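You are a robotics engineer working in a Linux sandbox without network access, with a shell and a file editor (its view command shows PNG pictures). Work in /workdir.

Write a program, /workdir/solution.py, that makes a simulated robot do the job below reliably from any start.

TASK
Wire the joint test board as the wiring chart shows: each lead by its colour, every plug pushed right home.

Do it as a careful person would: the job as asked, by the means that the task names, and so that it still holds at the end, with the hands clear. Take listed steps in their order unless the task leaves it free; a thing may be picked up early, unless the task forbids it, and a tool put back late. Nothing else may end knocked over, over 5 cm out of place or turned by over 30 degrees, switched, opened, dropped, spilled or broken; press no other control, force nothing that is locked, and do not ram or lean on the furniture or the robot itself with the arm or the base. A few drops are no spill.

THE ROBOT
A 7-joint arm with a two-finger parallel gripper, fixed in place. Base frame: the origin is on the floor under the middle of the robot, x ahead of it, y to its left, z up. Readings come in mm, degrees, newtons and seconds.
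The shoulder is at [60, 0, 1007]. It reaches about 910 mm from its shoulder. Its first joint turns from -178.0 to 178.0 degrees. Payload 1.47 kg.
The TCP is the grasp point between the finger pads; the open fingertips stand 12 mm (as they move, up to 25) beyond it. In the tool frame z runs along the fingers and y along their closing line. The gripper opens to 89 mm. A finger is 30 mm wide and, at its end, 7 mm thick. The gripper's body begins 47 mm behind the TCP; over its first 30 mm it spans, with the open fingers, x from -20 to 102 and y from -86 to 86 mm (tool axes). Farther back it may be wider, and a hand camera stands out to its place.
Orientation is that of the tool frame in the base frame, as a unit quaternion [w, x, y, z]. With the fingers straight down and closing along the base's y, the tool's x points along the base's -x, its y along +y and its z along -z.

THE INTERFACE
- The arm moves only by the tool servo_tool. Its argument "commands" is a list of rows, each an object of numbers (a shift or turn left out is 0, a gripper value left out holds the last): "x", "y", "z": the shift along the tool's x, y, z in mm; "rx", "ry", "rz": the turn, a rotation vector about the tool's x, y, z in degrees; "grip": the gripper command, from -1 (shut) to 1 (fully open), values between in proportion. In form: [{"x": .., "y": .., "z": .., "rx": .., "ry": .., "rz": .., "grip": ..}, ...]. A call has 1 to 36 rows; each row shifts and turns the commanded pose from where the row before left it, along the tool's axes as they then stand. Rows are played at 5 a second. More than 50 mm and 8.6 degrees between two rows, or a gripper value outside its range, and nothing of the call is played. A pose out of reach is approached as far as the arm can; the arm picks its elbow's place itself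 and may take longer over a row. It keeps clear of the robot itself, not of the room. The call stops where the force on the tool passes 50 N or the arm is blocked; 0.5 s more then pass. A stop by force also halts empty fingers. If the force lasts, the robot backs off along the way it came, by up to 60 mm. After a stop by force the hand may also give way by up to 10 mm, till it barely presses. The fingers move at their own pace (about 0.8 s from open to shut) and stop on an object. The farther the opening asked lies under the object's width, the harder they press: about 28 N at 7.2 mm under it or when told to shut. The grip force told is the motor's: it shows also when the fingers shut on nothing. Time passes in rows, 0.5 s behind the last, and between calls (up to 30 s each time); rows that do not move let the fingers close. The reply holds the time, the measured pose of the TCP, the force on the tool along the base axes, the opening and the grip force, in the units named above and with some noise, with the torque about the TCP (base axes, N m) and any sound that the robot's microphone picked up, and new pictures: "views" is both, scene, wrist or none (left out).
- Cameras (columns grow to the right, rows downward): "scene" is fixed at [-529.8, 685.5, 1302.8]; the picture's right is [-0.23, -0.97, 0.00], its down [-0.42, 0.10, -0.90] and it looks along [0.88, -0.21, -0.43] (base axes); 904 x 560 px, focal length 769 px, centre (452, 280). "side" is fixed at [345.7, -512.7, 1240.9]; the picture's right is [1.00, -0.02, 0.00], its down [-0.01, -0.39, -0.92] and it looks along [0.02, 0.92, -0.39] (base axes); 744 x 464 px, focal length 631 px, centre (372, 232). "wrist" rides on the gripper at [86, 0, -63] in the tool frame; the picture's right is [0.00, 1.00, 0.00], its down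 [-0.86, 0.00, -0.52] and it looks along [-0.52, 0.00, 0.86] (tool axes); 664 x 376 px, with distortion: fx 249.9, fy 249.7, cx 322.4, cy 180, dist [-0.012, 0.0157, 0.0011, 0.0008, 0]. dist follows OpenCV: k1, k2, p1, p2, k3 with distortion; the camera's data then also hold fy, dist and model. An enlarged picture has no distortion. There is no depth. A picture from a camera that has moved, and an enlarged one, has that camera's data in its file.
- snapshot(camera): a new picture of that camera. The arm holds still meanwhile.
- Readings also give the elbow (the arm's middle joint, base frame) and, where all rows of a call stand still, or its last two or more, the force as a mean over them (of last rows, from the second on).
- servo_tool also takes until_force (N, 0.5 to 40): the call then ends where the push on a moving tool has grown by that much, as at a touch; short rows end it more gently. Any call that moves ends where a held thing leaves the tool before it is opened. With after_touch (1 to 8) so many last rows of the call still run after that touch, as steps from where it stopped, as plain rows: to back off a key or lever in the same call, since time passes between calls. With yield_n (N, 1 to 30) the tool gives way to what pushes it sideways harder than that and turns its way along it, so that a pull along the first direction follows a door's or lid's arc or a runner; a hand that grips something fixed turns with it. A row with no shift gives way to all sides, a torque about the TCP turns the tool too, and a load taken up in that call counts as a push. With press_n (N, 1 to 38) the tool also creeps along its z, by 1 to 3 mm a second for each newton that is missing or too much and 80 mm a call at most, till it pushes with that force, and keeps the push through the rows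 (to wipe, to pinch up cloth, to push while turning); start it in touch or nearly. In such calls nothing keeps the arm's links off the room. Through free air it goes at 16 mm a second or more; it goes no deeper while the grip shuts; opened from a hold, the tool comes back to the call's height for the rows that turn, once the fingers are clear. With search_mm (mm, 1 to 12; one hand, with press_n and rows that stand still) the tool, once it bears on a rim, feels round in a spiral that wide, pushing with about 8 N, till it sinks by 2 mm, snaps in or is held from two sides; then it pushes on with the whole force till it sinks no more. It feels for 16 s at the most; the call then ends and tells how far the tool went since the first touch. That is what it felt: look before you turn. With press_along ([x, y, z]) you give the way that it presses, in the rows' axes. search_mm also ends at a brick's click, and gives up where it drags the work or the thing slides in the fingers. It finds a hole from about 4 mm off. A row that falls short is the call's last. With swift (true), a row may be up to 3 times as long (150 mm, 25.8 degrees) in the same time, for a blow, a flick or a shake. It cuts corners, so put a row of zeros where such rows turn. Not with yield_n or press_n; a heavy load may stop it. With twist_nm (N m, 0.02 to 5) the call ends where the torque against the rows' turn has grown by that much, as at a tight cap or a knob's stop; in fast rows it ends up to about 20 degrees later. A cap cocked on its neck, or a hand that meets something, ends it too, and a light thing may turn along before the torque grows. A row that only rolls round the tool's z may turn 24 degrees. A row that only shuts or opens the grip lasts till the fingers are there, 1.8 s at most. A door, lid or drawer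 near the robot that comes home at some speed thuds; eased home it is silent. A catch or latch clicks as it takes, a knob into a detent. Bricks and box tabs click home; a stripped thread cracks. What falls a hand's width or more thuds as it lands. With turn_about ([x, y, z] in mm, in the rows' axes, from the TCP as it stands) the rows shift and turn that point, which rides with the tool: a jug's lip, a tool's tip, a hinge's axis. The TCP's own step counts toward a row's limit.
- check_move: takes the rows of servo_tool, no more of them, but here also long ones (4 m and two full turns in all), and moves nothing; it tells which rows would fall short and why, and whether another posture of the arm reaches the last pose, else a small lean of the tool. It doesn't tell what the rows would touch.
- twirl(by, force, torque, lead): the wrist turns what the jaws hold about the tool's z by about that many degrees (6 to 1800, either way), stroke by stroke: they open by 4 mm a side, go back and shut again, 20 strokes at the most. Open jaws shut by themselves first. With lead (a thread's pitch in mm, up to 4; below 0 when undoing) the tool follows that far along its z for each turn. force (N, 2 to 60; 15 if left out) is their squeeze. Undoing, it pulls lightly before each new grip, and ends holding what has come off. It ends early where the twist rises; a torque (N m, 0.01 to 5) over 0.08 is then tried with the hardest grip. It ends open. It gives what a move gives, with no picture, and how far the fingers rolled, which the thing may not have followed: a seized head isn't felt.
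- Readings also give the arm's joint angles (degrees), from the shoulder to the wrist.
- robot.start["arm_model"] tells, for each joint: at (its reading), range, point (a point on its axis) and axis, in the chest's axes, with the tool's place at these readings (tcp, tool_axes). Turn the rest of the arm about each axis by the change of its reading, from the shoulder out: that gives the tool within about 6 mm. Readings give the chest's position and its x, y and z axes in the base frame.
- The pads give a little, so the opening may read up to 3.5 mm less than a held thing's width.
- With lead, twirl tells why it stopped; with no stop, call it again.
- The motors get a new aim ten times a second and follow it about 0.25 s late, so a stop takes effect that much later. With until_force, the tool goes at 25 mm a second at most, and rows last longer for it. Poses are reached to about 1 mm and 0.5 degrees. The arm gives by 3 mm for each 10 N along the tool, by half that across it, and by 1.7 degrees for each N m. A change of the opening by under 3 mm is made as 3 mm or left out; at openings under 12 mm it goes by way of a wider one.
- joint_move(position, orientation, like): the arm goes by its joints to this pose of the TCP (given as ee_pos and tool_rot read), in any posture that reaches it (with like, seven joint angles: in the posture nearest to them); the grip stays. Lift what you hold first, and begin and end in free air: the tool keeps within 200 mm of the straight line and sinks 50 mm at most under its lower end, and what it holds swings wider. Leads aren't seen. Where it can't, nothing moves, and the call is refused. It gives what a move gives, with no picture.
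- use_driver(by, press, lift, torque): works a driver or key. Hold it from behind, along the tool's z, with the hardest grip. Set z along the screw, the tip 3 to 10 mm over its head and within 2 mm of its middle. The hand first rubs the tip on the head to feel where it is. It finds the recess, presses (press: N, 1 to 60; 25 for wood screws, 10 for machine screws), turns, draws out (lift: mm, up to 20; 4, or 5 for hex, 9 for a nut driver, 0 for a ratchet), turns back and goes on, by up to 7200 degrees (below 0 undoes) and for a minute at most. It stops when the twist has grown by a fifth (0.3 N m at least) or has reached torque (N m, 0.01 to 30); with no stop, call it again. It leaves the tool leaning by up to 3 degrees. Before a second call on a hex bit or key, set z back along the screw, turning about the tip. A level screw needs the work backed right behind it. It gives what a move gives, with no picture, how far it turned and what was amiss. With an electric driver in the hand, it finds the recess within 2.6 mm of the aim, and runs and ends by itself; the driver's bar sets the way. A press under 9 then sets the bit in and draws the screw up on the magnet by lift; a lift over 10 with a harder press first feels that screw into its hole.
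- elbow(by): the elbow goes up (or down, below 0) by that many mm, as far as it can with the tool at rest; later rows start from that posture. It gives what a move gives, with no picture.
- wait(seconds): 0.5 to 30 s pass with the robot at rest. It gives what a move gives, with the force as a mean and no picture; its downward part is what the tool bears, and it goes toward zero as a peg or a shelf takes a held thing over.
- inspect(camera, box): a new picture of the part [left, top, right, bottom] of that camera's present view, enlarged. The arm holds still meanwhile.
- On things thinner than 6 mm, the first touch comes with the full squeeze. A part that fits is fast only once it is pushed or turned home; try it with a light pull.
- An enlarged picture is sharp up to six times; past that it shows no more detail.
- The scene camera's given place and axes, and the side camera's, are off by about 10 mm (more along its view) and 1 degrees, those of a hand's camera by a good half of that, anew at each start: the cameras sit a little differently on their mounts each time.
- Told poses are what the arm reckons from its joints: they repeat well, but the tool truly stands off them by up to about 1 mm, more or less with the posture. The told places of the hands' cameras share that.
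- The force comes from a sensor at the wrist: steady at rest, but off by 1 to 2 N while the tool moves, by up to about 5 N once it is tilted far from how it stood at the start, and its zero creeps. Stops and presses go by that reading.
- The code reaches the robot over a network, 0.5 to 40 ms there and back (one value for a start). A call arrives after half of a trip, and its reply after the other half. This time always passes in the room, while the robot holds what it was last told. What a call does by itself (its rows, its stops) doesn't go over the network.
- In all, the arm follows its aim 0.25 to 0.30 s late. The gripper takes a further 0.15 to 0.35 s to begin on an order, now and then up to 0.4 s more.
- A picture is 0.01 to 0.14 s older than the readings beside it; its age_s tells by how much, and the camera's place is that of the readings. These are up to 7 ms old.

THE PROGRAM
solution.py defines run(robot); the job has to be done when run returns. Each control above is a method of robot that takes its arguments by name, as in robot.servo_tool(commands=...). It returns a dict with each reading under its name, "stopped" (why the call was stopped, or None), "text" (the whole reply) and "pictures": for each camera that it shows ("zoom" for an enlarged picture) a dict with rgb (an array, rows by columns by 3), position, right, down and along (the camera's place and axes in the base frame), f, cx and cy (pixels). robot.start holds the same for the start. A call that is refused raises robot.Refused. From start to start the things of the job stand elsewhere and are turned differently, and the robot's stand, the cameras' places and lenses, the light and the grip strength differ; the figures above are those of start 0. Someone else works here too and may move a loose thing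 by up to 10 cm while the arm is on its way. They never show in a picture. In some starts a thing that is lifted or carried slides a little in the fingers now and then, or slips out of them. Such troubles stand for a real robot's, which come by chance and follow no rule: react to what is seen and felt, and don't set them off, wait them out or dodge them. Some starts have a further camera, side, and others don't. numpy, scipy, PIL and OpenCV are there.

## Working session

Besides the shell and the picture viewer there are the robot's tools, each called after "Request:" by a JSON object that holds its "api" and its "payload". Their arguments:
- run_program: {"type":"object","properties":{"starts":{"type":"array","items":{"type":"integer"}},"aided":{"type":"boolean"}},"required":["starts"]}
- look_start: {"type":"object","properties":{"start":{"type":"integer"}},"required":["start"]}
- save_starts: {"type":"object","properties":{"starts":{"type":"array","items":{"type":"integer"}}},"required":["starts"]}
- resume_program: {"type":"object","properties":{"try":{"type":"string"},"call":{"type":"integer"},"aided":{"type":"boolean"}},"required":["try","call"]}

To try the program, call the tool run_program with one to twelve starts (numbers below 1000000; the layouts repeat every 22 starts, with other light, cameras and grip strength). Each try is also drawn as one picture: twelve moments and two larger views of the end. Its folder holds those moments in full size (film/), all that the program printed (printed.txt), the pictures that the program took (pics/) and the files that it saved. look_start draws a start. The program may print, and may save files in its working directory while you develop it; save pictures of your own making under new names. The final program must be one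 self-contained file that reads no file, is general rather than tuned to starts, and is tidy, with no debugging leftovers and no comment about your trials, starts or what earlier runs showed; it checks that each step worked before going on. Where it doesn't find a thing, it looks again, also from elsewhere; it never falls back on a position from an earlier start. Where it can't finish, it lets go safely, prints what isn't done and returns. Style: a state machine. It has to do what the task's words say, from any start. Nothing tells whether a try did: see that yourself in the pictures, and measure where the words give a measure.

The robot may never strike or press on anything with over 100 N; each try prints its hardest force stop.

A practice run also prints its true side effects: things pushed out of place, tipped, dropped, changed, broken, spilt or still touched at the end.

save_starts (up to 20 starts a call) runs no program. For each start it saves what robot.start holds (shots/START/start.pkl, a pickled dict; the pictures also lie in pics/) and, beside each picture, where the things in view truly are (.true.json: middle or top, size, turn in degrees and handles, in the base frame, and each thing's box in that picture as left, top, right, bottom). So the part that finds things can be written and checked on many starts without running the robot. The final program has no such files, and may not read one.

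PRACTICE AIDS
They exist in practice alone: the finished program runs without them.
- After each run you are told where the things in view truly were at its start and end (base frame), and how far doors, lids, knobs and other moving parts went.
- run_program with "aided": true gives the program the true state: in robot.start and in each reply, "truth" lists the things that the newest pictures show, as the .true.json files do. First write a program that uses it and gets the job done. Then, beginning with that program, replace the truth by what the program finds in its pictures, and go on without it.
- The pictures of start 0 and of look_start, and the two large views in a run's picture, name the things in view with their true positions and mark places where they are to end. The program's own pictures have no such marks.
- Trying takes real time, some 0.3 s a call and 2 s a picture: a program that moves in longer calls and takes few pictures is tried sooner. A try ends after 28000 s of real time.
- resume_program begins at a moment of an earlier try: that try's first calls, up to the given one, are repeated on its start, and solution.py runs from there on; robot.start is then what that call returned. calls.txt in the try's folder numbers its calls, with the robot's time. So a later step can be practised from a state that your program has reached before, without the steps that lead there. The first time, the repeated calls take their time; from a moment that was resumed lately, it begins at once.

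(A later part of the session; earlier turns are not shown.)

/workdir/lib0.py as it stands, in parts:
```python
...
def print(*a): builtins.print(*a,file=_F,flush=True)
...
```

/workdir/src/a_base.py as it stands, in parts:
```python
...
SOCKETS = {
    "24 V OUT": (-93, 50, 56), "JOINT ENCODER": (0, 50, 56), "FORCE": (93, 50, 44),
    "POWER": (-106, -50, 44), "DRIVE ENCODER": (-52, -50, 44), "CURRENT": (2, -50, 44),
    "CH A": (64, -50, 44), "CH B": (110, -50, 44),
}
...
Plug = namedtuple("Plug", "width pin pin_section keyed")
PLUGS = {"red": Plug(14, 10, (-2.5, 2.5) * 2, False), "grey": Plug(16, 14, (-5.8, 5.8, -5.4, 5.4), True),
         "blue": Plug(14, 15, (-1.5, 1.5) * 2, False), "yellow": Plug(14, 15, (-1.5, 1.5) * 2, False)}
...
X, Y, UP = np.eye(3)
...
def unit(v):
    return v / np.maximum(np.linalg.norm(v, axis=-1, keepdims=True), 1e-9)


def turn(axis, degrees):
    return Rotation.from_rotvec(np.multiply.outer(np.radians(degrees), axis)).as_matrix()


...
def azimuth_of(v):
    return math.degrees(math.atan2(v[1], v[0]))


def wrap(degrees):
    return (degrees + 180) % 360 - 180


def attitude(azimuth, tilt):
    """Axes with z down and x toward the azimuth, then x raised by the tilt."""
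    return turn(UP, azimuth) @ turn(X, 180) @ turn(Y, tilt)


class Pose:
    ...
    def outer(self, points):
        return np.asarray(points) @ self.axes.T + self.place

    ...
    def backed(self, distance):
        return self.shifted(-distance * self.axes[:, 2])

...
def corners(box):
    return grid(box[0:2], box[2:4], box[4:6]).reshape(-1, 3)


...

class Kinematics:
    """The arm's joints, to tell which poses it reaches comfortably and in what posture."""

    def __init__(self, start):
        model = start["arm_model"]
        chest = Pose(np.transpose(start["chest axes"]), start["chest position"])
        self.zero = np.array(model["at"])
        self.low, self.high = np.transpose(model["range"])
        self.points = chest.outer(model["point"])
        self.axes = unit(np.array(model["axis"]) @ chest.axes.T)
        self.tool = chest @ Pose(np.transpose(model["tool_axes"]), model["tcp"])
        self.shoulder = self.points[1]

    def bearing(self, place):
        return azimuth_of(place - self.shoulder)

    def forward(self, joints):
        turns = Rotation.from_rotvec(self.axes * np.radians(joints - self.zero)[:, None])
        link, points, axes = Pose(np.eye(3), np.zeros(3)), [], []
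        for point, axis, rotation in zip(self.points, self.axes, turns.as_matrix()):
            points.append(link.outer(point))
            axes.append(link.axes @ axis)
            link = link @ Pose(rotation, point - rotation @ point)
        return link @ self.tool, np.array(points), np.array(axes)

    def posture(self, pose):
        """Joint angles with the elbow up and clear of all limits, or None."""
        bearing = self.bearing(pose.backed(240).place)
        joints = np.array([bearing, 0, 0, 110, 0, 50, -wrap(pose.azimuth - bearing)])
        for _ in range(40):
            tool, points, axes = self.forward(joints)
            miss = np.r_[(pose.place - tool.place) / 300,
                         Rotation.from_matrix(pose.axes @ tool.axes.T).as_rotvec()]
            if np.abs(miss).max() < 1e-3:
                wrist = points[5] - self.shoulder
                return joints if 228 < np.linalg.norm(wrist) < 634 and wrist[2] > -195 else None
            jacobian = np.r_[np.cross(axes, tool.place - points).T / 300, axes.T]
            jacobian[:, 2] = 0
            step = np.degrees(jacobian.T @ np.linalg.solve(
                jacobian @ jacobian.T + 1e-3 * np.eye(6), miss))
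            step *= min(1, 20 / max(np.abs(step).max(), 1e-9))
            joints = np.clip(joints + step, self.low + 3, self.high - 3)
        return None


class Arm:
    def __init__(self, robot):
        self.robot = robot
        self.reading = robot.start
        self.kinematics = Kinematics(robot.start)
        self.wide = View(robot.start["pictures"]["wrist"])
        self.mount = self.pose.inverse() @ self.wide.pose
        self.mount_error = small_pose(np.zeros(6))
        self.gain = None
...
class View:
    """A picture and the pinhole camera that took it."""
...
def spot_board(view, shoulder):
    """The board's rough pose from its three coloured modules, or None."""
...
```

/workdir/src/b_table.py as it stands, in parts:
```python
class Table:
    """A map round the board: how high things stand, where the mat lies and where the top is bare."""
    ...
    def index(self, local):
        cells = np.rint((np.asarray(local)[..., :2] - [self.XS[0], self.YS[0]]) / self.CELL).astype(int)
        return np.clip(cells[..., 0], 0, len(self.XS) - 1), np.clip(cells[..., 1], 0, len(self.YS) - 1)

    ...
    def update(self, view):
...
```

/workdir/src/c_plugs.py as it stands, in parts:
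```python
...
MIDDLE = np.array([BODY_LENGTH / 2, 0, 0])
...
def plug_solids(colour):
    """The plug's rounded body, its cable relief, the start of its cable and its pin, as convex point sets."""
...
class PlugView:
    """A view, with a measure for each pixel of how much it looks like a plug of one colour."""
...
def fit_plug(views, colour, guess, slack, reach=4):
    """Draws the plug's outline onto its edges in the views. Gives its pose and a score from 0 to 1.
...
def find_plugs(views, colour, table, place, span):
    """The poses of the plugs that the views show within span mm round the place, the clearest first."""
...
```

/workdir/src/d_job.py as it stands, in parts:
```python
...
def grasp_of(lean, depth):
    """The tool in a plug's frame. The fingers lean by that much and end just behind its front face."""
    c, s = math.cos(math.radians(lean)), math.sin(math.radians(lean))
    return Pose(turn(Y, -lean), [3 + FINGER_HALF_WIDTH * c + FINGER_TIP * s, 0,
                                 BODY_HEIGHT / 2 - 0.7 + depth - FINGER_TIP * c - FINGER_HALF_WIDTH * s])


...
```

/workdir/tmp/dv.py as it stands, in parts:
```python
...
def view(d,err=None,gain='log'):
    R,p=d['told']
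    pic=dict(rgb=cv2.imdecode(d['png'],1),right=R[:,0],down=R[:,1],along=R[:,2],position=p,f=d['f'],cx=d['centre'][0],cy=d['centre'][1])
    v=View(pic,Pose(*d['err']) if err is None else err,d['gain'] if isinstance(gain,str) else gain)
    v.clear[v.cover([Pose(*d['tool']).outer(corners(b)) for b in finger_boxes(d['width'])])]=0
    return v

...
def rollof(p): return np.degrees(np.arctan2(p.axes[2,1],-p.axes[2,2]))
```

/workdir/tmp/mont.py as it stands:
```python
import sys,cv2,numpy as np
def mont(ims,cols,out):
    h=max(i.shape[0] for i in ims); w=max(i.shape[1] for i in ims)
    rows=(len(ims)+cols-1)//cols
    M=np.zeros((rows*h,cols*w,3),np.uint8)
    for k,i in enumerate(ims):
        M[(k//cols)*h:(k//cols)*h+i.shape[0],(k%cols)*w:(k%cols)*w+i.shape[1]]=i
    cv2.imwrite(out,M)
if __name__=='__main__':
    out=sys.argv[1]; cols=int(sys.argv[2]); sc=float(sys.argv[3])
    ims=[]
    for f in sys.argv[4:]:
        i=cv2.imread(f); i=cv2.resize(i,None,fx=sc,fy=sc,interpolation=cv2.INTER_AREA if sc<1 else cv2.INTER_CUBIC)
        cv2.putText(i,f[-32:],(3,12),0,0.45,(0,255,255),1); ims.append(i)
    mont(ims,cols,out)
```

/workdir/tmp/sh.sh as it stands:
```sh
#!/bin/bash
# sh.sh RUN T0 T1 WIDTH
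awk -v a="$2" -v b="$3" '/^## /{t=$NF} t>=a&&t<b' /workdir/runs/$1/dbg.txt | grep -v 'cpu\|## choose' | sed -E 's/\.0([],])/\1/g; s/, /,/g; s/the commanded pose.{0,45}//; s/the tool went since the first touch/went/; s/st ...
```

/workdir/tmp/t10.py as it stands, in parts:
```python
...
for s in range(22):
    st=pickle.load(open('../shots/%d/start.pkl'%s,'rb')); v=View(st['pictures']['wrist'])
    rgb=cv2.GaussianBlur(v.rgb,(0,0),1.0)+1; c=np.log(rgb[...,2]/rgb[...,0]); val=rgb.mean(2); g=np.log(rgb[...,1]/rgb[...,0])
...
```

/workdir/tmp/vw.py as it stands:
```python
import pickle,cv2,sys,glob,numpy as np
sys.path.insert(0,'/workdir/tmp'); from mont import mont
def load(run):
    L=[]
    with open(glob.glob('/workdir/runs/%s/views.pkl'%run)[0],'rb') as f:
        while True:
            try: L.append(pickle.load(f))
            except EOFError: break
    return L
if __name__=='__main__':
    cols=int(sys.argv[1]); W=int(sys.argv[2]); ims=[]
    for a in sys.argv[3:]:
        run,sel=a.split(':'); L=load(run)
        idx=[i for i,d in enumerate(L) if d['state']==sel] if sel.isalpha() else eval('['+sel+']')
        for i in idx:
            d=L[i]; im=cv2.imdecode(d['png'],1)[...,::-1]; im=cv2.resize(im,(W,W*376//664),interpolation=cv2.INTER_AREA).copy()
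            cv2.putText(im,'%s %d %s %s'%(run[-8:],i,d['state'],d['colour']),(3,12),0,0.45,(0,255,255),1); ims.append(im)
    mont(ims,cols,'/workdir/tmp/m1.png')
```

View /workdir/tmp/m1.png

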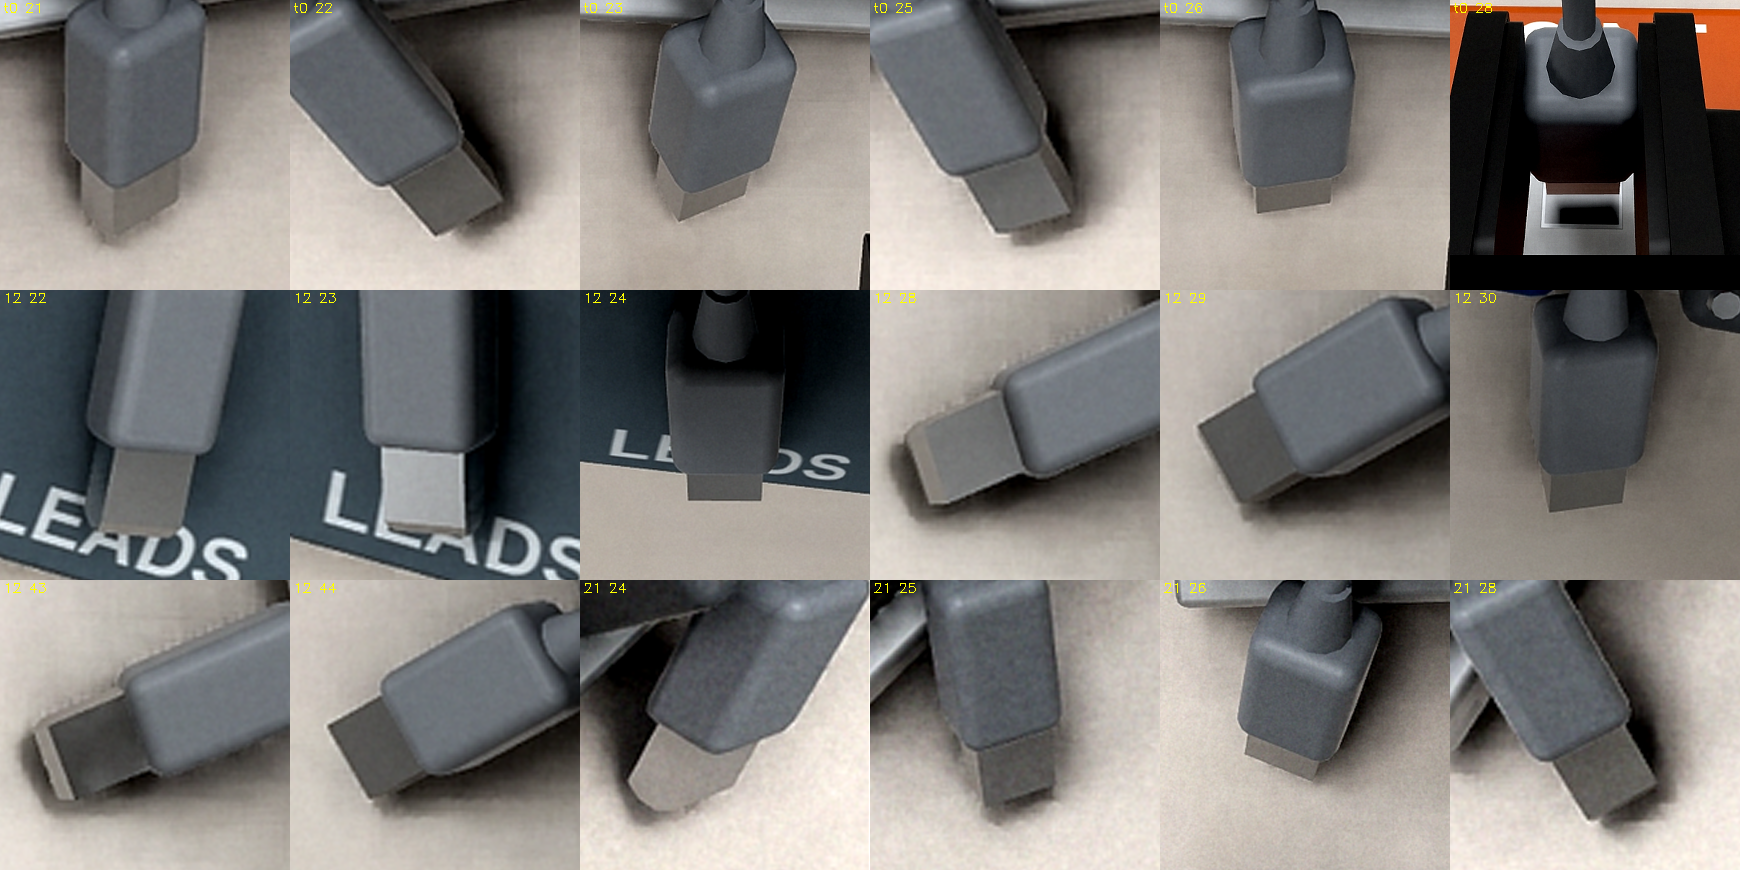

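```bash
cd /workdir/tmp; cat > t11.py <<'E'
from dv import *
import dv
cal=pickle.load(open('cal.pkl','rb')); cases=[]
for r,idx in (('012_start0',(16,21,24)),('012_start12',(19,22,28,43)),('012_start21',(18,24,27))):
    L=load(r); b=Pose(*cal[r][0]); e=Pose(*cal[r][1]); T=Table(b)
    for d in L:
        if d['state']=='map_table': T.update(view(d,e))
    for i in idx:
        d=L[i]; c=d['colour']; V=[PlugView(view(x,e),c,b) for x in L[i:i+3]]
        F=find_plugs(V[:2],c,T,L[i+2]['plug'][1],90); p=min(F,key=lambda f:np.linalg.norm(f[1].place-L[i+2]['plug'][1]))[1]
        if abs((rollof(p)+90)%180-90)>50: p=p@Pose(turn(X,90),np.zeros(3))
        p,s=fit_plug(V,c,p,(5,5,5,20,20,20),3); cases.append((c,V,p))
base=plug_solids('grey')
def solids(c,q):
    sl,sw,sh,dh,dw,dl=q
    return ((base[0]-MIDDLE)*[1+dl/26,1+dw/16,1+dh/14]+MIDDLE,)+base[1:3]+(corners((-sl, 0,-sw,sw,-sh,sh)),)
def total(q,show=False):
    dv.plug_solids=lambda c: solids(c,q); out=[]
    for c,V,p in cases:
        p2,s=fit_plug(V,c,p,(5,5,5,20,20,20),2); out.append(s)
        if show: print('%.2f r%.0f alt %.2f'%(s,rollof(p2),fit_plug(V,c,p2@Pose(turn(X,90),np.zeros(3)),(5,5,5,20,20,20),3)[1]),end=' | ')
    return np.mean(out)
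for sh in (3,3.5,4,4.5,5,5.5): print(sh,[round(total([sl,5.9,sh,0,0,0]),3) for sl in (12,12.7,13.4,14)])
q=np.array([12.7,5.9,4,0,0,0]); best=total(q)
for rnd in range(2):
    for k in range(6):
        for sg in (-1,1):
            while True:
                q2=q.copy(); q2[k]+=sg*0.3; s=total(q2)
                if s>best+1e-3: q,best=q2,s
                else: break
print(q,best); total(q,True)
E
time python3 t11.py
```

```text
3 [np.float64(0.778), np.float64(0.779), np.float64(0.776), np.float64(0.769)]
3.5 [np.float64(0.787), np.float64(0.785), np.float64(0.778), np.float64(0.769)]
4 [np.float64(0.788), np.float64(0.785), np.float64(0.773), np.float64(0.761)]
4.5 [np.float64(0.781), np.float64(0.772), np.float64(0.762), np.float64(0.749)]
5 [np.float64(0.766), np.float64(0.756), np.float64(0.747), np.float64(0.736)]
5.5 [np.float64(0.749), np.float64(0.74), np.float64(0.734), np.float64(0.726)]
[12.4  5.9  4.   0.  -0.3  0.3] 0.7921003069982026
0.71 r-2 alt 0.72 | 0.75 r163 alt 0.62 | 0.73 r-1 alt 0.61 | 0.88 r178 alt 0.79 | 0.84 r0 alt 0.71 | 0.77 r168 alt 0.65 | 0.81 r-11 alt 0.72 | 0.87 r-2 alt 0.77 | 0.76 r-19 alt 0.58 | 0.81 r-24 alt 0.67 | 
real	1m5.200s
user	1m4.850s
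sys	0m0.403s
```

```bash
cd /workdir && sed -i 's/(-5.8, 5.8, -5.4, 5.4)/(-6, 6, -3.8, 3.8)/' src/a_base.py && python3 - <<'E'
import pickle,numpy as np
st=pickle.load(open('shots/0/start.pkl','rb')); m=st['arm_model']
for k in m: print(k,np.round(m[k],2).tolist())
E
tmp/sh.sh 012_start0 21 125 118 | grep -v look | sed -E "s/ F \[[^]]*\]//" | cut -c1-100
```

```text
at [-40.27, -16.26, 25.03, 120.2, 7.07, 74.69, 161.97]
range [[-175.0, 175.0], [-116.0, 118.0], [-175.0, 175.0], [-3.0, 181.0], [-175.0, 175.0], [-95.0, 178.0], [-175.0, 175.0]]
point [[60.0, 0.0, 0.0], [60.0, 0.0, 0.0], [-2.6, 53.0, 281.3], [46.6, 40.5, 294.6], [383.1, -58.8, 278.5], [383.1, -58.8, 278.5], [455.4, -82.2, 181.5]]
axis [[0.0, 0.0, 1.0], [0.65, 0.76, 0.0], [-0.21, 0.18, 0.96], [0.28, 0.95, -0.12], [0.92, -0.3, -0.26], [0.31, 0.95, 0.0], [0.0, 0.0, -1.0]]
## pick red POWER 24.3
move 27.0 True [499,205.7,832.6] az44 J [50,33,-26,97,6,76,-22] w 32.0 [] [([474,182,765],-46,90),([
move 28.8 True [488.5,196.6,803.6] az44 J [50,33,-26,102,6,71,-22] w 32.0 [] [([474,182,765],-46,90)
move 30.1 True [484.6,192,786.9] az44 J [51,34,-27,104,8,68,-23] w 32.0 [] [([474,182,765],-46,90),
grip 31.6 None [484.7,192.1,787.2] az44 J [51,34,-27,104,8,68,-23] w 14.0 [] [([474,182,765],-46,90)
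plug [ 332.1 -247.2   17.2] az 63 lean 0 roll 0 theta 24 [-16.    0.   30.2]
## carry red POWER 31.6
move 37.0 True [187.6,309.5,1088.4] az71 J [72,-36,-3,132,-2,75,-2] w 14.0 [] [([188,310,1061],-19,5
wait 39.0 None [188,309.6,1088.6] az71 J [72,-36,-3,132,-2,75,-2] w 14.0 [] [([188,310,1062],-19,59)
move 42.4 True [147.5,412.5,938.1] az71 J [67,-24,12,161,-4,8,13] w 14.0 [] [([152,424,914],-19,34),
held [-16.7   0.   30.6] -> [-15.9   0.   31.5] dtheta -3.0
move 44.5 True [110.3,482.8,896.5] az71 J [67,24,33,156,32,-69,-14] w 14.0 [] [([118,504,882],-19,3)
spot [  26. -150.    0.] swing 0
## insert red POWER 44.5
move 45.9 True [107.9,480.7,842.2] az71 J [70,42,27,151,25,-84,-13] w 14.0 [] [([115,503,829],-19,0)
move 46.8 True [108.7,481,832.5] az71 J [71,44,26,150,24,-86,-13] w 14.0 [] [([116,503,819],-19,0),(
press_down 50.7 True [107.7,477.8,818.7] az71 J [73,52,23,146,21,-94,-12] w 14.0 ['went: [-0.8,-2.1,
grip 52.1 None [107.7,477.8,818.6] az71 J [73,52,23,146,21,-94,-12] w 32.0 [] [([116,501,807],-19,4)
move 53.4 True [94,437.8,839.5] az71 J [89,44,11,156,28,-95,2] w 32.0 [] [([116,501,807],-19,4),([20
move 55.9 True [93,437.9,968.9] az71 J [86,2,6,113,166,-42,-150] w 32.0 [] [([116,501,807],-19,4),([
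## find red 24 V OUT 55.9
jump 60.3 True [89.6,367.8,964.8] az68 J [85,-30,2,150,-5,46,22] w 32.0 [] [([116,501,807],-19,4),([
move 62.7 True [293.1,287,965.5] az68 J [74,-33,-24,149,-12,47,-9] w 32.0 [] [([116,501,807],-19,4),
plug [   7.6 -118.5    9.7] az 112 lean 47 roll 13 theta 24 [-15.3   0.   31.6]
## pick red 24 V OUT 64.3
move 66.3 True [177.7,385.5,835.6] az78 J [48,-7,20,157,-63,7,49] w 32.0 [] [([116,501,807],-19,4),(
move 68.2 True [187.9,397.2,808.3] az78 J [45,2,21,150,-86,8,68] w 32.0 [] [([116,501,807],-19,4),([
move 69.5 True [191.7,402.9,792.7] az78 J [45,7,21,147,-95,8,76] w 32.0 [] [([116,501,807],-19,4),([
grip 70.8 None [191.6,403,792.9] az78 J [45,7,21,147,-95,8,76] w 14.5 [] [([116,501,807],-19,4),([19
plug [   7.6 -118.5    9.7] az 112 lean 47 roll 13 theta 24 [-15.3   0.   31.6]
## carry red 24 V OUT 70.8
move 72.5 True [190.6,403.3,899] az78 J [74,-14,-3,151,4,24,-10] w 14.5 [] [([116,501,807],-19,4),([
held [-15.    0.   32.3] -> [-13.8  -0.   33. ] dtheta -1.6
move 75.3 True [173.3,570.5,905.9] az116 J [103,18,-39,128,111,56,-137] w 14.0 [] [([116,501,807],-1
spot [   7.6 -118.5    9.7] swing 45
## insert red 24 V OUT 75.3
move 76.6 True [174.2,569.5,852.9] az116 J [99,27,-36,127,118,62,-143] w 14.0 [] [([116,501,807],-19
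move 77.6 True [172.1,569,841.7] az116 J [100,29,-36,127,120,65,-144] w 14.0 [] [([116,501,807],-19,
press_down 81.1 True [173.6,568.2,831.2] az117 J [96,32,-35,127,121,70,-147] w 14.0 ['went: [1.2,-0.
grip 82.3 None [173.6,568.1,831.1] az117 J [96,32,-35,127,121,70,-147] w 32.0 [] [([116,501,807],-19
move 83.6 True [192.9,530.1,853.1] az117 J [95,25,-38,132,115,71,-147] w 32.0 [] [([116,501,807],-19
move 85.3 True [193.7,530.4,969.1] az117 J [113,5,-44,118,31,44,-67] w 32.0 [] [([116,501,807],-19,3
## find grey DRIVE ENCODER 85.3
jump 88.0 True [372.3,297.6,952] az29 J [44,-22,2,151,-18,24,31] w 32.0 [] [([343,316,765],-46,90),(
move 89.8 True [478.5,104.5,949.9] az29 J [42,-25,-32,152,-10,23,-10] w 32.0 [] [([343,316,765],-46,
plug [ 165.2 -161.9   16.2] az 63 lean 0 roll 0 theta 24 [-16.   -0.   30.2]
## pick grey DRIVE ENCODER 90.7
move 93.6 True [369.6,342,833.2] az44 J [59,27,-14,102,7,75,-2] w 32.0 [] [([343,316,765],-46,90),([
move 95.4 True [359.6,332.2,803.3] az44 J [59,28,-13,107,7,70,-2] w 32.0 [] [([343,316,765],-46,90),
move 96.7 True [354.9,327.1,787.2] az44 J [59,28,-13,110,8,67,-2] w 32.0 [] [([343,316,765],-46,90),
grip 98.0 None [355,327.1,787.4] az44 J [59,28,-13,110,8,67,-2] w 16.1 [] [([343,316,765],-46,91),([
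plug [ 165.2 -161.9   17.2] az 63 lean 0 roll 0 theta 24 [-16.   -0.   30.2]
## carry grey DRIVE ENCODER 98.0
move 102.0 True [233.7,287.9,1087.8] az71 J [69,-36,-9,132,-4,75,-8] w 16.1 [] [([233,286,1060],-20,
wait 104.0 None [233.9,288.6,1088.4] az71 J [69,-36,-8,131,-4,75,-8] w 16.1 [] [([234,287,1061],-20,
move 107.4 True [195.6,392.4,938.1] az71 J [72,-26,-1,163,-2,8,2] w 16.1 [] [([199,402,912],-19,35),
held [-16.3   0.   30.6] -> [-17.1   0.   30.9] dtheta -4.2
move 108.8 True [159.6,465.9,895.6] az71 J [52,23,36,160,20,-69,-14] w 16.1 [] [([167,487,879],-19,4
spot [  76. -154.    0.] swing 0
## insert grey DRIVE ENCODER 108.8
move 110.1 True [159.5,463.2,847.1] az71 J [56,42,29,155,13,-86,-16] w 16.1 [] [([167,485,832],-19,0
move 111.1 True [159.6,463.3,836.4] az71 J [57,44,28,154,12,-88,-17] w 16.1 [] [([167,485,821],-19,0
press_down 114.9 True [158,460.2,818.4] az70 J [62,52,23,150,11,-96,-15] w 16.1 ['went: [-0.8,-2,-10
grip 116.3 None [158.1,460.3,818.2] az70 J [60,53,24,150,10,-96,-16] w 32.0 [] [([167,483,805],-20,2
move 117.6 True [143.6,419.9,839] az70 J [99,44,-10,160,19,-94,15] w 32.0 [] [([167,483,805],-20,2),
move 120.5 True [143,420.1,968.7] az70 J [175,-12,-81,118,149,-44,-140] w 32.0 [] [([167,483,805],-2
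## find grey JOINT ENCODER 120.5
jump 125.0 True [137.6,363,964.9] az61 J [78,-30,2,149,-5,46,22] w 32.0 [] [([167,483,805],-20,2),([
move 126.8 True [328.5,254.4,965.2] az61 J [67,-33,-25,149,-12,47,-9] w 32.0 [] [([167,483,805],-20,
plug [  58.3 -120.3   12.9] az 108 lean 42 roll 15 theta 24 [-16.    0.   30.2]Traceback (most recent call last):
  File "<stdin>", line 3, in <module>
    return _wrapfunc(a, 'round', decimals=decimals, out=out)
    return _wrapit(obj, method, *args, **kwds)
    result = getattr(arr, method)(*args, **kwds)
numpy._core._exceptions._UFuncOutputCastingError: Cannot cast ufunc 'multiply' output from dtype('float64') to dtype('bool') with casting rule 'same_kind'
```

```bash
cd /workdir/tmp && cat t4.py | head -40; cat lay.py | head -30; python3 - <<'E'
import pickle,json,glob
st=pickle.load(open('/workdir/shots/0/start.pkl','rb')); print(st.keys()); print(st['arm_model'].keys())
f=sorted(glob.glob('/workdir/shots/0/pics/*scene*.true.json'))[0]; print([(t['name'],t.get('centre',t.get('top')),t.get('size'),t.get('yaw')) for t in json.load(open(f))])
E
```

```text
import sys,pickle,time,os; os.chdir('/workdir/tmp'); sys.path.insert(0,'/workdir')
from solution import *
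st=pickle.load(open('/workdir/shots/0/start.pkl','rb'))
class R: start=st
j=Job(R); print(len(HAND), j.arm.mount.place)
for (x,y,yaw) in [(232,514,-19),(176,613,-40),(346,564,-42),(347,486,-59),(115,586,-68),(358,599,-43),(139,498,-35),(330,563,-60),(215,662,-55),(300,630,-33)]:
    j.board=Pose(turn(UP,yaw),[x,y,750]); j.table=Table(j.board); j.seated={}; out=[]; t=time.time()
    for c,ss in WIRING.items():
        for s in ss:
            j.colour,j.socket=c,s; j.held=grasp_of(24,0).inverse(); j.mark_obstacles()
            tg=j.plan_insertion()
            out.append(None if tg is None else round(wrap((j.board.inverse()@tg).azimuth-90)))
            j.seated[s]=j.board.inverse()@tg if tg else Pose(attitude(90,90),SOCKETS[s])
    print(x,y,yaw,out,round(time.time()-t,2),[len(j.viewpoints(j.board.outer(l),300,(-110,110))) for l in ((0,0,0),(60,-140,0),(400,0,0),(240,-90,0))])
for x,y in [(538,113),(653,173),(686,138),(665,109),(698,74)]:
    j.board=Pose(turn(UP,-42),[346,564,750]); j.table=Table(j.board); j.colour='blue'
    p=Pose(attitude(45,0),[x-7,y-7,757]); t=time.time(); r=j.plan_grasp(p); print(r and (r[0],r[2].place),time.time()-t)
import sys; sys.path.insert(0,'/workdir'); sys.path.insert(0,'/workdir/tmp')
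from lib0 import *
from mont import mont
def ortho(c,org,yaw,z,x0,x1,y0,y1,s):
    X,Y=np.meshgrid(np.arange(x0,x1,s),np.arange(y1,y0,-s))
    P=np.stack([X,Y,0*X],-1)@rotv(UP,yaw).T+[org[0],org[1],z]
    uv=proj(c,P).astype(np.float32)
    return cv2.remap(c['rgb'],uv[...,0],uv[...,1],cv2.INTER_LINEAR)
ims=[]
for i in range(22):
    s=pickle.load(open(f'/workdir/shots/{i}/start.pkl','rb'))
    im=ortho(s['pictures']['scene'],(0,0),-45,750,-650,450,150,950,2.5)[...,::-1].copy()
    im=np.clip(im*1.3,0,255).astype(np.uint8)
    o=rotv(UP,45)@np.array([60,0,0.]); px=(int((o[0]+650)/2.5),int((950-o[1])/2.5))
    for r in (400,500,600,700): cv2.circle(im,px,int(r/2.5),(0,255,0) if r!=700 else (0,0,255),1)
    cv2.putText(im,str(i),(3,14),0,0.5,(0,255,255),1)
    ims.append(im)
mont(ims,4,'/workdir/tmp/m1.png')
dict_keys(['stopped', 'text', 'time_s', 'ee_pos', 'tool_rot', 'wrist_force', 'wrist_torque', 'width', 'grip_force', 'joint angles', 'elbow', 'chest position', 'chest axes', 'pictures', 'arm_model'])
dict_keys(['at', 'range', 'point', 'axis', 'slides', 'tcp', 'tool_axes'])Traceback (most recent call last):
  File "<stdin>", line 3, in <module>
TypeError: string indices must be integers, not 'str'
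```

```bash
cd /workdir && python3 - <<'E'
s=open('src/a_base.py').read()
a=s.index('class Kinematics'); b=s.index('class Arm:')
s=s[:a]+'''class Kinematics:
    """The arm's joints, to find postures that keep clear of their limits, the table and a straight wrist."""

    def __init__(self, start):
        model = start["arm_model"]
        chest = Pose(np.transpose(start["chest axes"]), start["chest position"])
        self.zero = np.array(model["at"])
        self.low, self.high = np.transpose(model["range"])
        self.points = chest.outer(model["point"])
        self.axes = unit(np.array(model["axis"]) @ chest.axes.T)
        self.tool = chest @ Pose(np.transpose(model["tool_axes"]), model["tcp"])
        self.shoulder = self.points[1]

    def bearing(self, place):
        return azimuth_of(place - self.shoulder)

    def forward(self, joints):
        """For each row of joint angles: the tool's axes and place, and each joint's point and axis."""
        vectors = (self.axes * np.radians(joints - self.zero)[..., None]).reshape(-1, 3)
        turns = Rotation.from_rotvec(vectors).as_matrix().reshape(-1, 7, 3, 3)
        link, origin, points, axes = np.eye(3)[None], np.zeros((len(joints), 3)), [], []
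        for point, axis, rotation in zip(self.points, self.axes, turns.swapaxes(0, 1)):
            points.append(origin + link @ point)
            link = link @ rotation
            axes.append(link @ axis)
            origin = points[-1] - link @ point
        return link @ self.tool.axes, origin + link @ self.tool.place, np.stack(points, 1), np.stack(axes, 1)

    def pose(self, joints):
        axes, place = self.forward(joints[None])[:2]
        return Pose(axes[0], place[0])

    def solve(self, pose, joints, stiffness=1):
        """Leads rows of joint angles to the pose, the third joint staying. Gives them and their strain.

        With little stiffness only the tool's place is met, and its axes go as they may.
        """
        for _ in range(24):
            tool_axes, place, points, axes = self.forward(joints)
            miss = np.c_[(pose.place - place) / 300,
                         stiffness * Rotation.from_matrix(pose.axes @ tool_axes.swapaxes(1, 2)).as_rotvec()]
            columns = np.concatenate([np.cross(axes, place[:, None] - points) / 300, stiffness * axes], 2)
            columns[:, 2] = 0
            step = np.degrees(columns @ np.linalg.solve(
                columns.swapaxes(1, 2) @ columns + 1e-3 * np.eye(6), miss[..., None]))[..., 0]
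            joints = joints + step / np.maximum(np.abs(step).max(1, keepdims=True) / 25, 1)
            joints = np.clip(joints, self.low + 2, self.high - 2)
        wrist = points[:, 5] - self.shoulder
        stretch = np.linalg.norm(wrist, axis=1)
        margin = np.minimum(joints - self.low, self.high - joints)
        strain = ((np.maximum(22 - margin, 0) ** 2).sum(1) / 12 + 0.4 * np.maximum(30 - np.abs(joints[:, 5]), 0)
                  + 8 * (joints[:, 5] < 0) + np.abs(joints[:, 2]) / 12 + np.maximum(-140 - wrist[:, 2], 0) / 3)
        possible = (np.abs(miss).max(1) < 4e-3) & (stretch > 228) & (stretch < 634) & (wrist[:, 2] > -185)
        return joints, np.where(possible, strain, np.inf)

    def posture(self, pose, near=None):
        """The joint angles that hold the pose most easily, and their strain: infinite if none do."""
        bearing = self.bearing(pose.backed(240).place)
        spin = -wrap(pose.azimuth - bearing)
        seeds = [[bearing - 0.8 * swivel, 10, swivel, 120, roll, 60, np.clip(spin - roll, -170, 170)]
                 for swivel in range(-75, 76, 25) for roll in (0, -110, 110)]
        joints, strain = self.solve(pose, np.array(seeds))
        best = np.argmin(strain if near is None else strain + np.abs(joints - near).max(1) / 25)
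        return joints[best], strain[best]


'''+s[b:]
open('src/a_base.py','w').write(s)
E
cd tmp; cat > t14.py <<'E'
from dv import *
import json
B=[]
for s in range(22):
    st=pickle.load(open('../shots/%d/start.pkl'%s,'rb'))
    k=Kinematics(st); b=spot_board(View(st['pictures']['scene']),k.shoulder); B.append((b.place[0],b.place[1],azimuth_of(b.axes[:,0])))
    if s==0: K=k
print(np.round(B).astype(int).tolist())
t=time.time()
for (x,y,yaw) in [(232,514,-19),(176,613,-40),(346,564,-42),(347,486,-59),(115,586,-68),(139,498,-35),(215,662,-55),(300,630,-33)]:
    b=Pose(turn(UP,yaw),[x,y,750])
    for name,sw in (('DRIVE ENCODER',0),('JOINT ENCODER',0),('POWER',0),('POWER',-45),('POWER',45)):
        out=[]
        for th in (28,15):
            tool=b@Pose(attitude(90+sw,90),SOCKETS[name])@grasp_of(th,3)
            q,s=K.posture(tool); out.append('%5.1f %s'%(s,q.round().astype(int).tolist()))
        print(x,y,yaw,name[:5],sw,' '.join(out).replace(', ',','))
print((time.time()-t)/80)
E
python3 t14.py
```

```text
[[207, 499, -29], [174, 611, -42], [298, 581, -49], [246, 582, -46], [203, 594, -69], [236, 514, -45], [262, 549, -43], [308, 484, -61], [305, 593, -36], [257, 518, -60], [331, 555, -42], [367, 495, -34], [118, 586, -72], [186, 550, -50], [291, 599, -50], [156, 476, -47], [311, 519, -36], [300, 528, -50], [284, 639, -36], [208, 630, -43], [268, 573, -67], [209, 667, -61]]
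232 514 -19 DRIVE 0   8.0 [85,34,0,156,13,-71,2]  39.4 [27,23,50,156,-172,68,161]
232 514 -19 JOINT 0   8.0 [72,35,0,140,1,-57,0]  17.7 [136,102,-75,136,4,-73,93]
232 514 -19 POWER 0   6.1 [38,14,50,149,-153,45,158]  12.4 [38,25,50,154,-161,72,158]
232 514 -19 POWER -45   0.0 [107,22,0,129,-83,61,148]   0.9 [112,30,0,127,-88,75,156]
232 514 -19 POWER 45   1.0 [69,13,0,143,119,48,-156]   4.6 [115,31,-50,147,131,84,-155]
176 613 -40 DRIVE 0   0.0 [98,27,0,121,-112,45,146]   1.7 [102,32,0,123,-119,61,158]
176 613 -40 JOINT 0   0.0 [84,31,0,112,-121,35,144]   1.4 [88,35,0,115,-132,53,157]
176 613 -40 POWER 0   0.0 [102,32,0,113,-104,46,141]   0.0 [106,37,0,114,-113,61,152]
176 613 -40 POWER -45   0.0 [110,59,0,67,-59,85,128]   0.0 [113,67,0,60,-67,95,130]
176 613 -40 POWER 45   6.5 [138,41,-50,121,158,36,-135]  16.0 [27,101,75,127,-3,-61,-92]
346 564 -42 DRIVE 0   1.4 [76,23,0,127,-137,37,157]   4.1 [54,30,25,132,-146,64,158]
346 564 -42 JOINT 0   2.1 [41,34,25,111,-143,33,142]   3.1 [43,37,25,117,-156,52,154]
346 564 -42 POWER 0   0.0 [82,26,0,122,-128,38,152]   2.2 [61,33,25,126,-139,65,154]
346 564 -42 POWER -45   0.0 [94,44,0,93,-69,71,133]   0.0 [97,51,0,89,-77,81,140]
346 564 -42 POWER 45   1.4 [68,26,0,122,140,35,-157]   3.4 [90,32,-25,129,149,61,-157]
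347 486 -59 DRIVE 0   0.0 [81,19,0,133,-113,47,152]   3.7 [61,28,25,136,-123,74,157]
347 486 -59 JOINT 0   0.0 [65,23,0,125,-126,38,151]   2.3 [45,30,25,130,-137,65,155]
347 486 -59 POWER 0   0.0 [85,25,0,125,-106,48,147]   1.7 [90,31,0,126,-113,64,158]
347 486 -59 POWER -45   0.0 [93,47,0,87,-58,82,136]   0.0 [96,55,0,81,-65,92,139]
347 486 -59 POWER 45   8.0 [66,37,0,140,-10,-59,0]  23.0 [20,69,50,137,-11,-72,-50]
115 586 -68 DRIVE 0   0.0 [111,42,0,96,-71,69,135]   0.0 [114,49,0,93,-79,80,141]
115 586 -68 JOINT 0   0.0 [99,34,0,107,-81,61,136]   0.0 [103,41,0,106,-89,72,145]
115 586 -68 POWER 0   0.0 [112,51,0,80,-69,71,128]   0.0 [114,58,0,77,-78,81,134]
115 586 -68 POWER -45   inf [109,93,-75,-1,22,120,116]   inf [113,97,-75,5,12,124,113]
115 586 -68 POWER 45   0.0 [99,32,0,112,-125,35,147]   2.1 [80,39,25,117,-140,62,150]
139 498 -35 DRIVE 0   1.0 [106,11,0,146,-116,49,157]   5.7 [60,29,50,149,-127,85,157]
139 498 -35 JOINT 0   1.2 [88,15,0,137,-132,40,157]   4.2 [41,31,50,143,-144,75,151]
139 498 -35 POWER 0   0.0 [111,17,0,138,-108,50,152]   4.2 [67,36,50,140,-124,89,153]
139 498 -35 POWER -45   0.0 [118,37,0,104,-59,79,143]   0.0 [121,46,0,98,-64,90,147]
139 498 -35 POWER 45   8.0 [88,34,0,152,-12,-68,-1]  23.4 [36,71,50,149,-16,-78,-55]
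215 662 -55 DRIVE 0   0.0 [97,41,0,99,-91,51,133]   0.0 [100,46,0,99,-102,63,144]
215 662 -55 JOINT 0   0.0 [84,41,0,96,-99,43,131]   0.0 [87,45,0,97,-112,56,144]
215 662 -55 POWER 0   0.0 [99,48,0,86,-85,53,126]   0.0 [102,53,0,85,-97,64,137]
215 662 -55 POWER -45   inf [103,95,-75,0,17,105,106]   inf [105,98,-75,0,6,107,107]
215 662 -55 POWER 45   4.2 [42,54,50,103,-152,33,120]  23.6 [125,74,-50,108,8,-53,48]
300 630 -33 DRIVE 0   1.5 [79,28,0,119,-142,33,157]   2.9 [58,34,25,125,-152,59,156]
300 630 -33 JOINT 0   2.7 [48,41,25,101,-144,28,138]   5.9 [49,42,25,107,-160,47,152]
300 630 -33 POWER 0   0.0 [85,31,0,114,-132,34,151]   2.1 [64,37,25,120,-145,61,152]
300 630 -33 POWER -45   0.0 [98,47,0,87,-72,68,130]   0.0 [101,54,0,84,-81,78,137]
300 630 -33 POWER 45   0.0 [73,31,0,114,131,34,-151]   2.1 [94,37,-25,120,144,61,-152]
0.008105158805847168
```

```bash
cd /workdir && ls runs/012_start0/film | head -30; python3 tmp/vw.py 2 760 012_start0:72,73 012_start12:72,73
```

```text
00_0s.png
01_18s.png
02_42s.png
03_68s.png
04_94s.png
05_125s.png
06_150s.png
07_196s.png
08_244s.png
09_302s.png
10_375s.png
11_444s.png
```

View /workdir/tmp/m1.png

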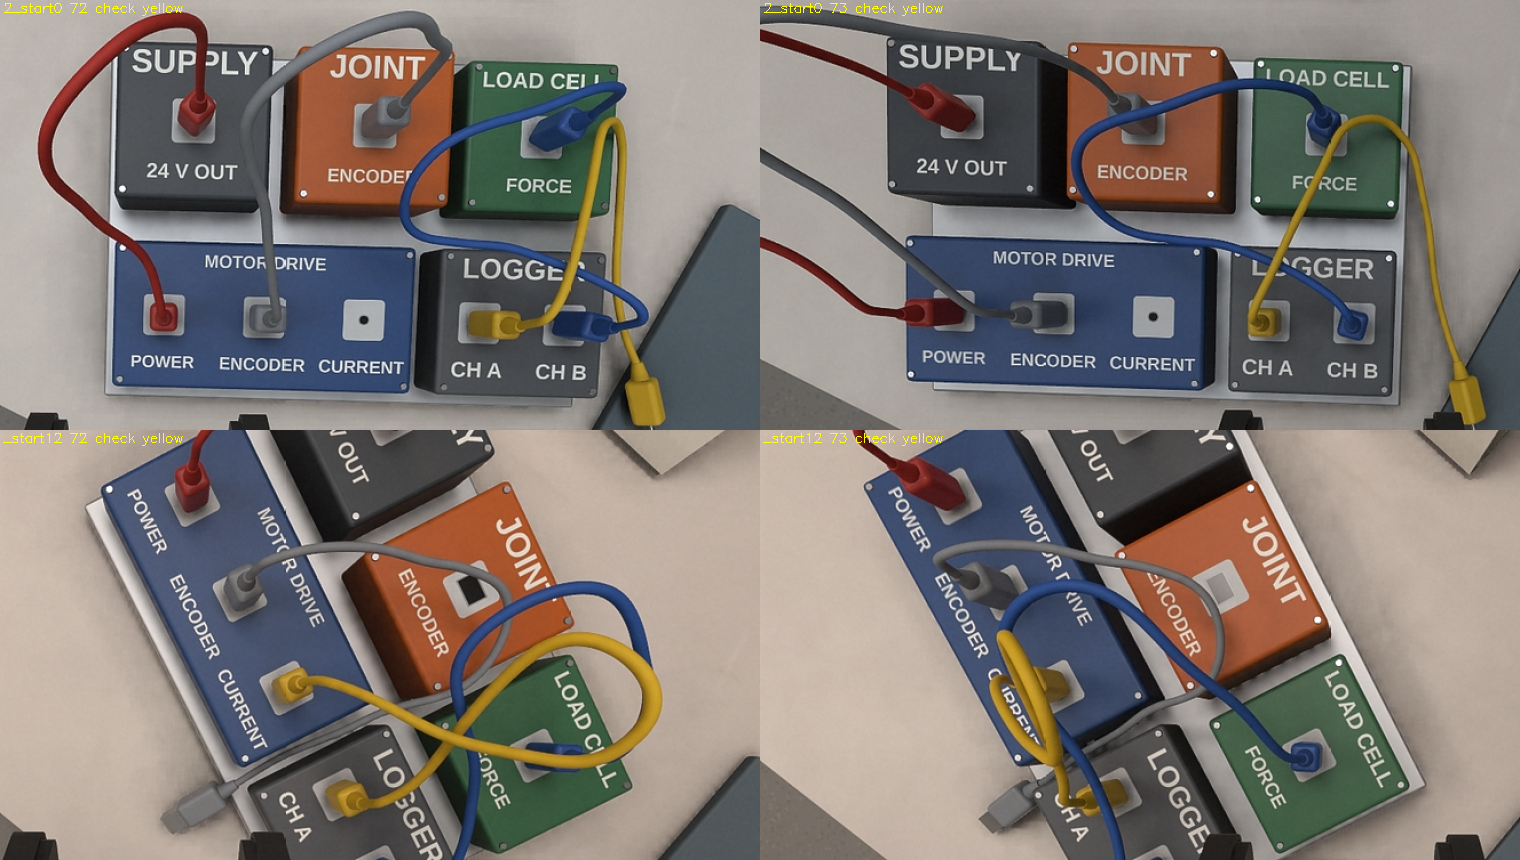

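View /workdir/runs/012_start12/film.png

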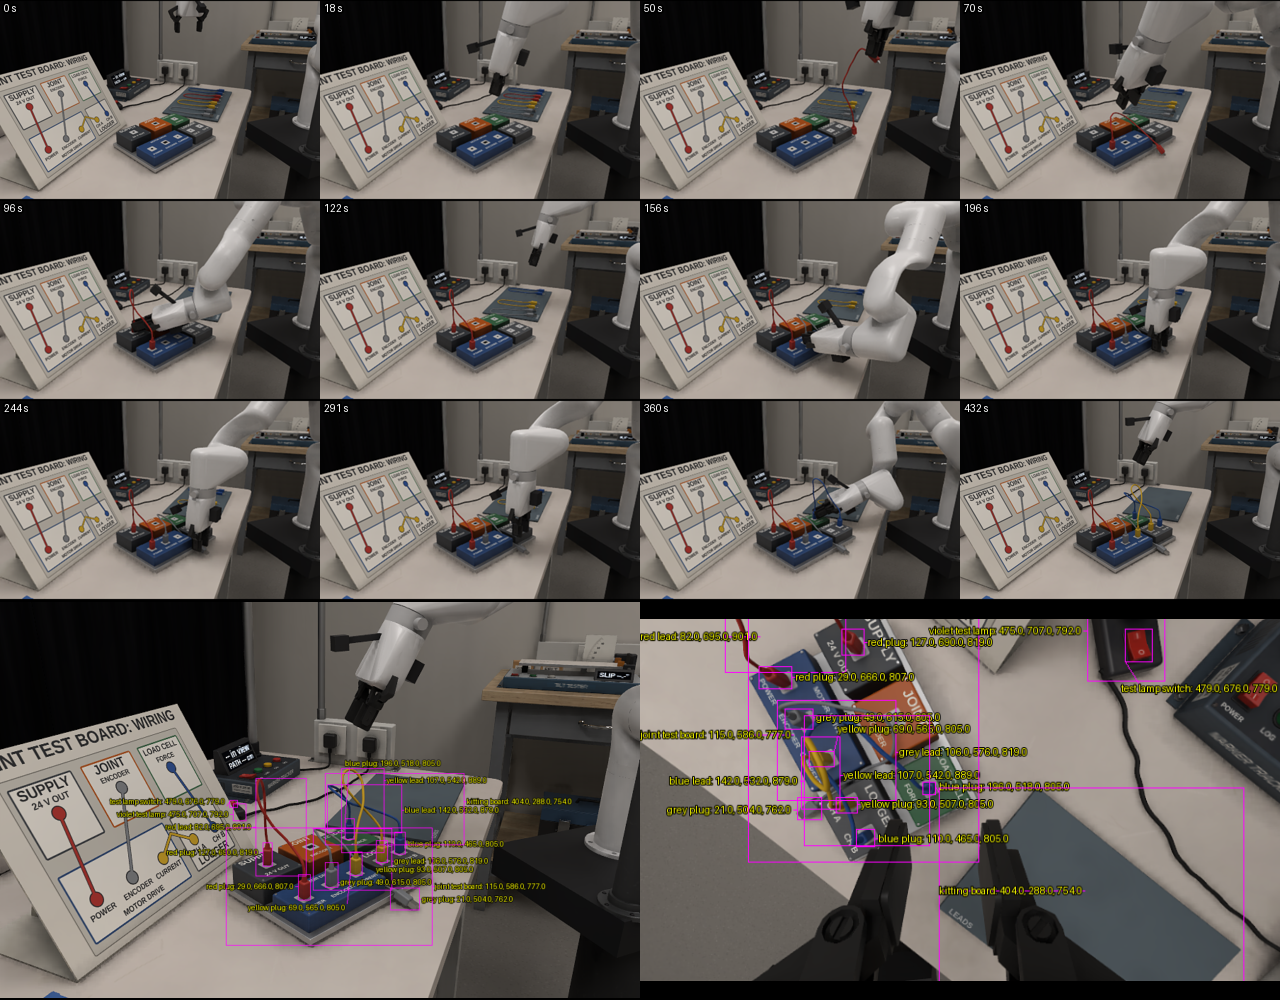

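```bash
cd /workdir && for r in 012_start0 012_start12 012_start21; do echo $r; grep -h 'press_down\|^## insert' runs/$r/dbg.txt | sed -E 's/\.0([],])/\1/g; s/, /,/g; s/the tool went since the first touch/went/; s/it sank and bears again,or is held from two sides/sank/; s/ az[0-9-]+ J \[[^]]*\]//; s/\] \[\(.*//; s/^ *press_down//; s/## insert/#/' | cut -c1-175; done | head -64
```

```text
012_start0
# red POWER 44.5
 50.7 True [107.7,477.8,818.7] F [-1.2,1.6,-0.2] w 14.0 ['went: [-0.8,-2.1,-8.8]','heard: snap','stopped in row 4: sank; the commanded pose is now the measured o'
# red 24 V OUT 75.3
 81.1 True [173.6,568.2,831.2] F [-1.8,1.7,0.3] w 14.0 ['went: [1.2,-0.6,-8.1]','heard: snap','stopped in row 4: sank; the commanded pose is now the measured o'
# grey DRIVE ENCODER 108.8
 114.9 True [158,460.2,818.4] F [-0.5,1.7,0.1] w 16.1 ['went: [-0.8,-2,-10]','heard: snap','stopped in row 4: sank; the commanded pose is now the measured o'
# grey JOINT ENCODER 152.9
 158.8 True [240.7,539,831.1] F [-1.6,0.4,1] w 16.1 ['went: [-0.1,-1.3,-9.8]','heard: snap','stopped in row 4: sank; the commanded pose is now the measured o'
# blue CH B 187.3
 195.9 False [305.4,407.3,820.7] F [-0.8,2.2,0.1] w 14.0 ['went: [2.1,-4.2,-11.8]','stopped in row 4: sank; the commanded pose is now the measured o'
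 204.6 False [304,407.2,821.3] F [-0.5,1.5,0.4] w 14.0 ['went: [0.5,-4.5,-11.3]','stopped in row 4: sank; the commanded pose is now the measured o'
 213.9 True [304.9,407.6,819.1] F [-1.1,0.9,0] w 14.0 ['went: [1.1,-4.1,-15.1]','heard: snap','stopped in row 4: sank; the commanded pose is now the measured o'
# blue FORCE 236.6
 243.6 True [350.5,514,820.2] F [-1.2,0.8,0.7] w 14.0 ['went: [1.1,-1.5,-13.4]','heard: snap','stopped in row 4: sank; the commanded pose is now the measured o'
# yellow CH A 271.8
 279.9 True [268,421.1,818.3] F [-0.6,1.3,0.5] w 14.0 ['went: [0.5,-4.5,-14.7]','heard: snap','stopped in row 4: sank; the commanded pose is now the measured o'
012_start12
# red POWER 57.1
 64.5 True [4.2,656.7,819.5] F [3,0,-4] w 14.1 ['went: [-1.6,-0.2,-7.8]','heard: snap','stopped in row 4: sank; the commanded pose is now the measured o'
# red 24 V OUT 89.3
 95.7 True [118.6,670.6,831.6] F [2.2,2.4,-4.1] w 14.1 ['went: [-0.4,-1,-7.6]','heard: snap','stopped in row 4: sank; the commanded pose is now the measured o'
# grey DRIVE ENCODER 142.6
 148.9 False [24.9,606.3,822.7] F [3.5,-0.1,-4] w 16.0 ['went: [-1.8,-1,-10]','stopped in row 4: sank; the commanded pose is now the measured o'
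 156.2 True [25.7,606.2,818] F [2.9,-0.3,-3.6] w 16.0 ['went: [-0.7,-0.5,-14.9]','heard: snap','stopped in row 4: sank; the commanded pose is now the measured o'
# blue CH B 324.0
 332.9 True [85.9,454.8,819.2] F [2.8,0.6,-4.4] w 14.1 ['went: [0.7,-3.3,-16.2]','heard: snap','stopped in row 4: sank; the commanded pose is now the measured o'
# blue FORCE 353.6
 360.1 True [192.4,494.8,819.8] F [1.5,3.5,-4] w 14.1 ['went: [0.6,-1.7,-13.9]','heard: snap','stopped in row 4: sank; the commanded pose is now the measured o'
# yellow CH A 389.2
 396.5 True [69.8,498.8,818.7] F [3,0.2,-4.1] w 14.1 ['went: [-1.4,-2.1,-16.3]','heard: snap','stopped in row 4: sank; the commanded pose is now the measured o'
# yellow CURRENT 417.7
 423.6 True [50.6,558.6,819.9] F [2.6,0.3,-3.9] w 14.1 ['went: [-1.5,-1.6,-14.3]','heard: snap','stopped in row 4: sank; the commanded pose is now the measured o'
012_start21
# red POWER 54.6
 60.7 True [93.6,706.6,820] F [0.4,-1.3,0.6] w 14.0 ['went: [-1.7,-2.3,-9.9]','heard: snap','stopped in row 4: sank; the commanded pose is now the measured o'
# red 24 V OUT 82.3
 89.9 True [197.9,744.4,831.3] F [-0.2,-1.4,1.2] w 14.0 ['went: [-0.8,-1.8,-8.3]','heard: snap','stopped in row 4: sank; the commanded pose is now the measured o'
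# grey DRIVE ENCODER 119.8
 130.0 False [124.4,662.7,825.2] F [0.7,-2.1,1.9] w 16.0 ['went: [-1.9,-2.8,-9.6]','stopped in row 4: sank; the commanded pose is now the measured o'
 140.4 True [125.2,661.4,820.4] F [0.1,-1.9,1.6] w 16.0 ['went: [-0.2,-4.6,-14.2]','heard: snap','stopped in row 4: sank; the commanded pose is now the measured o'
# grey JOINT ENCODER 199.8
 208.6 True [236,676.1,834.7] F [0.2,-0.7,0.2] w 16.0 ['went: [0.5,-3,-14.9]','heard: snap','stopped in row 4: sank; the commanded pose is now the measured o'
# blue CH B 240.1
 252.4 False [216.3,528.3,825.4] F [1.6,-0.8,-0.1] w 14.0 ['went: [-1.2,-6.6,-9.7]','stopped in row 4: sank; the commanded pose is now the measured o'
 264.7 False [215.5,528.5,825] F [1.2,-1.6,0.2] w 14.0 ['went: [-0.5,-6.2,-9.4]','stopped in row 4: sank; the commanded pose is now the measured o'
 277.3 False [215.1,528.2,825.4] F [0.9,-1.5,0.6] w 14.0 ['went: [-1.7,-5.9,-9]','stopped in row 4: sank; the commanded pose is now the measured o'
# yellow CH A 498.1
 509.2 False [190.3,565.6,824.2] F [1.2,-1.8,1.1] w 14.0 ['went: [-0.1,-5.2,-10.8]','stopped in row 4: sank; the commanded pose is now the measured o'
 519.3 False [190.3,565.7,823.5] F [1.7,-1.6,0.1] w 14.0 ['went: [-0.6,-5.1,-10.9]','stopped in row 4: sank; the commanded pose is now the measured o'
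 532.3 False [188.6,565.4,825.4] F [1,-1.6,0.6] w 14.0 ['went: [-2.3,-6,-9.1]','stopped in row 4: sank; the commanded pose is now the measured o'
# yellow CH A 579.8
 588.8 True [190.1,564.9,818.7] F [0.9,-1.2,1.1] w 14.0 ['went: [0.7,-5.6,-15]','heard: snap','stopped in row 4: sank; the commanded pose is now the measured o'
# yellow CURRENT 631.0
```

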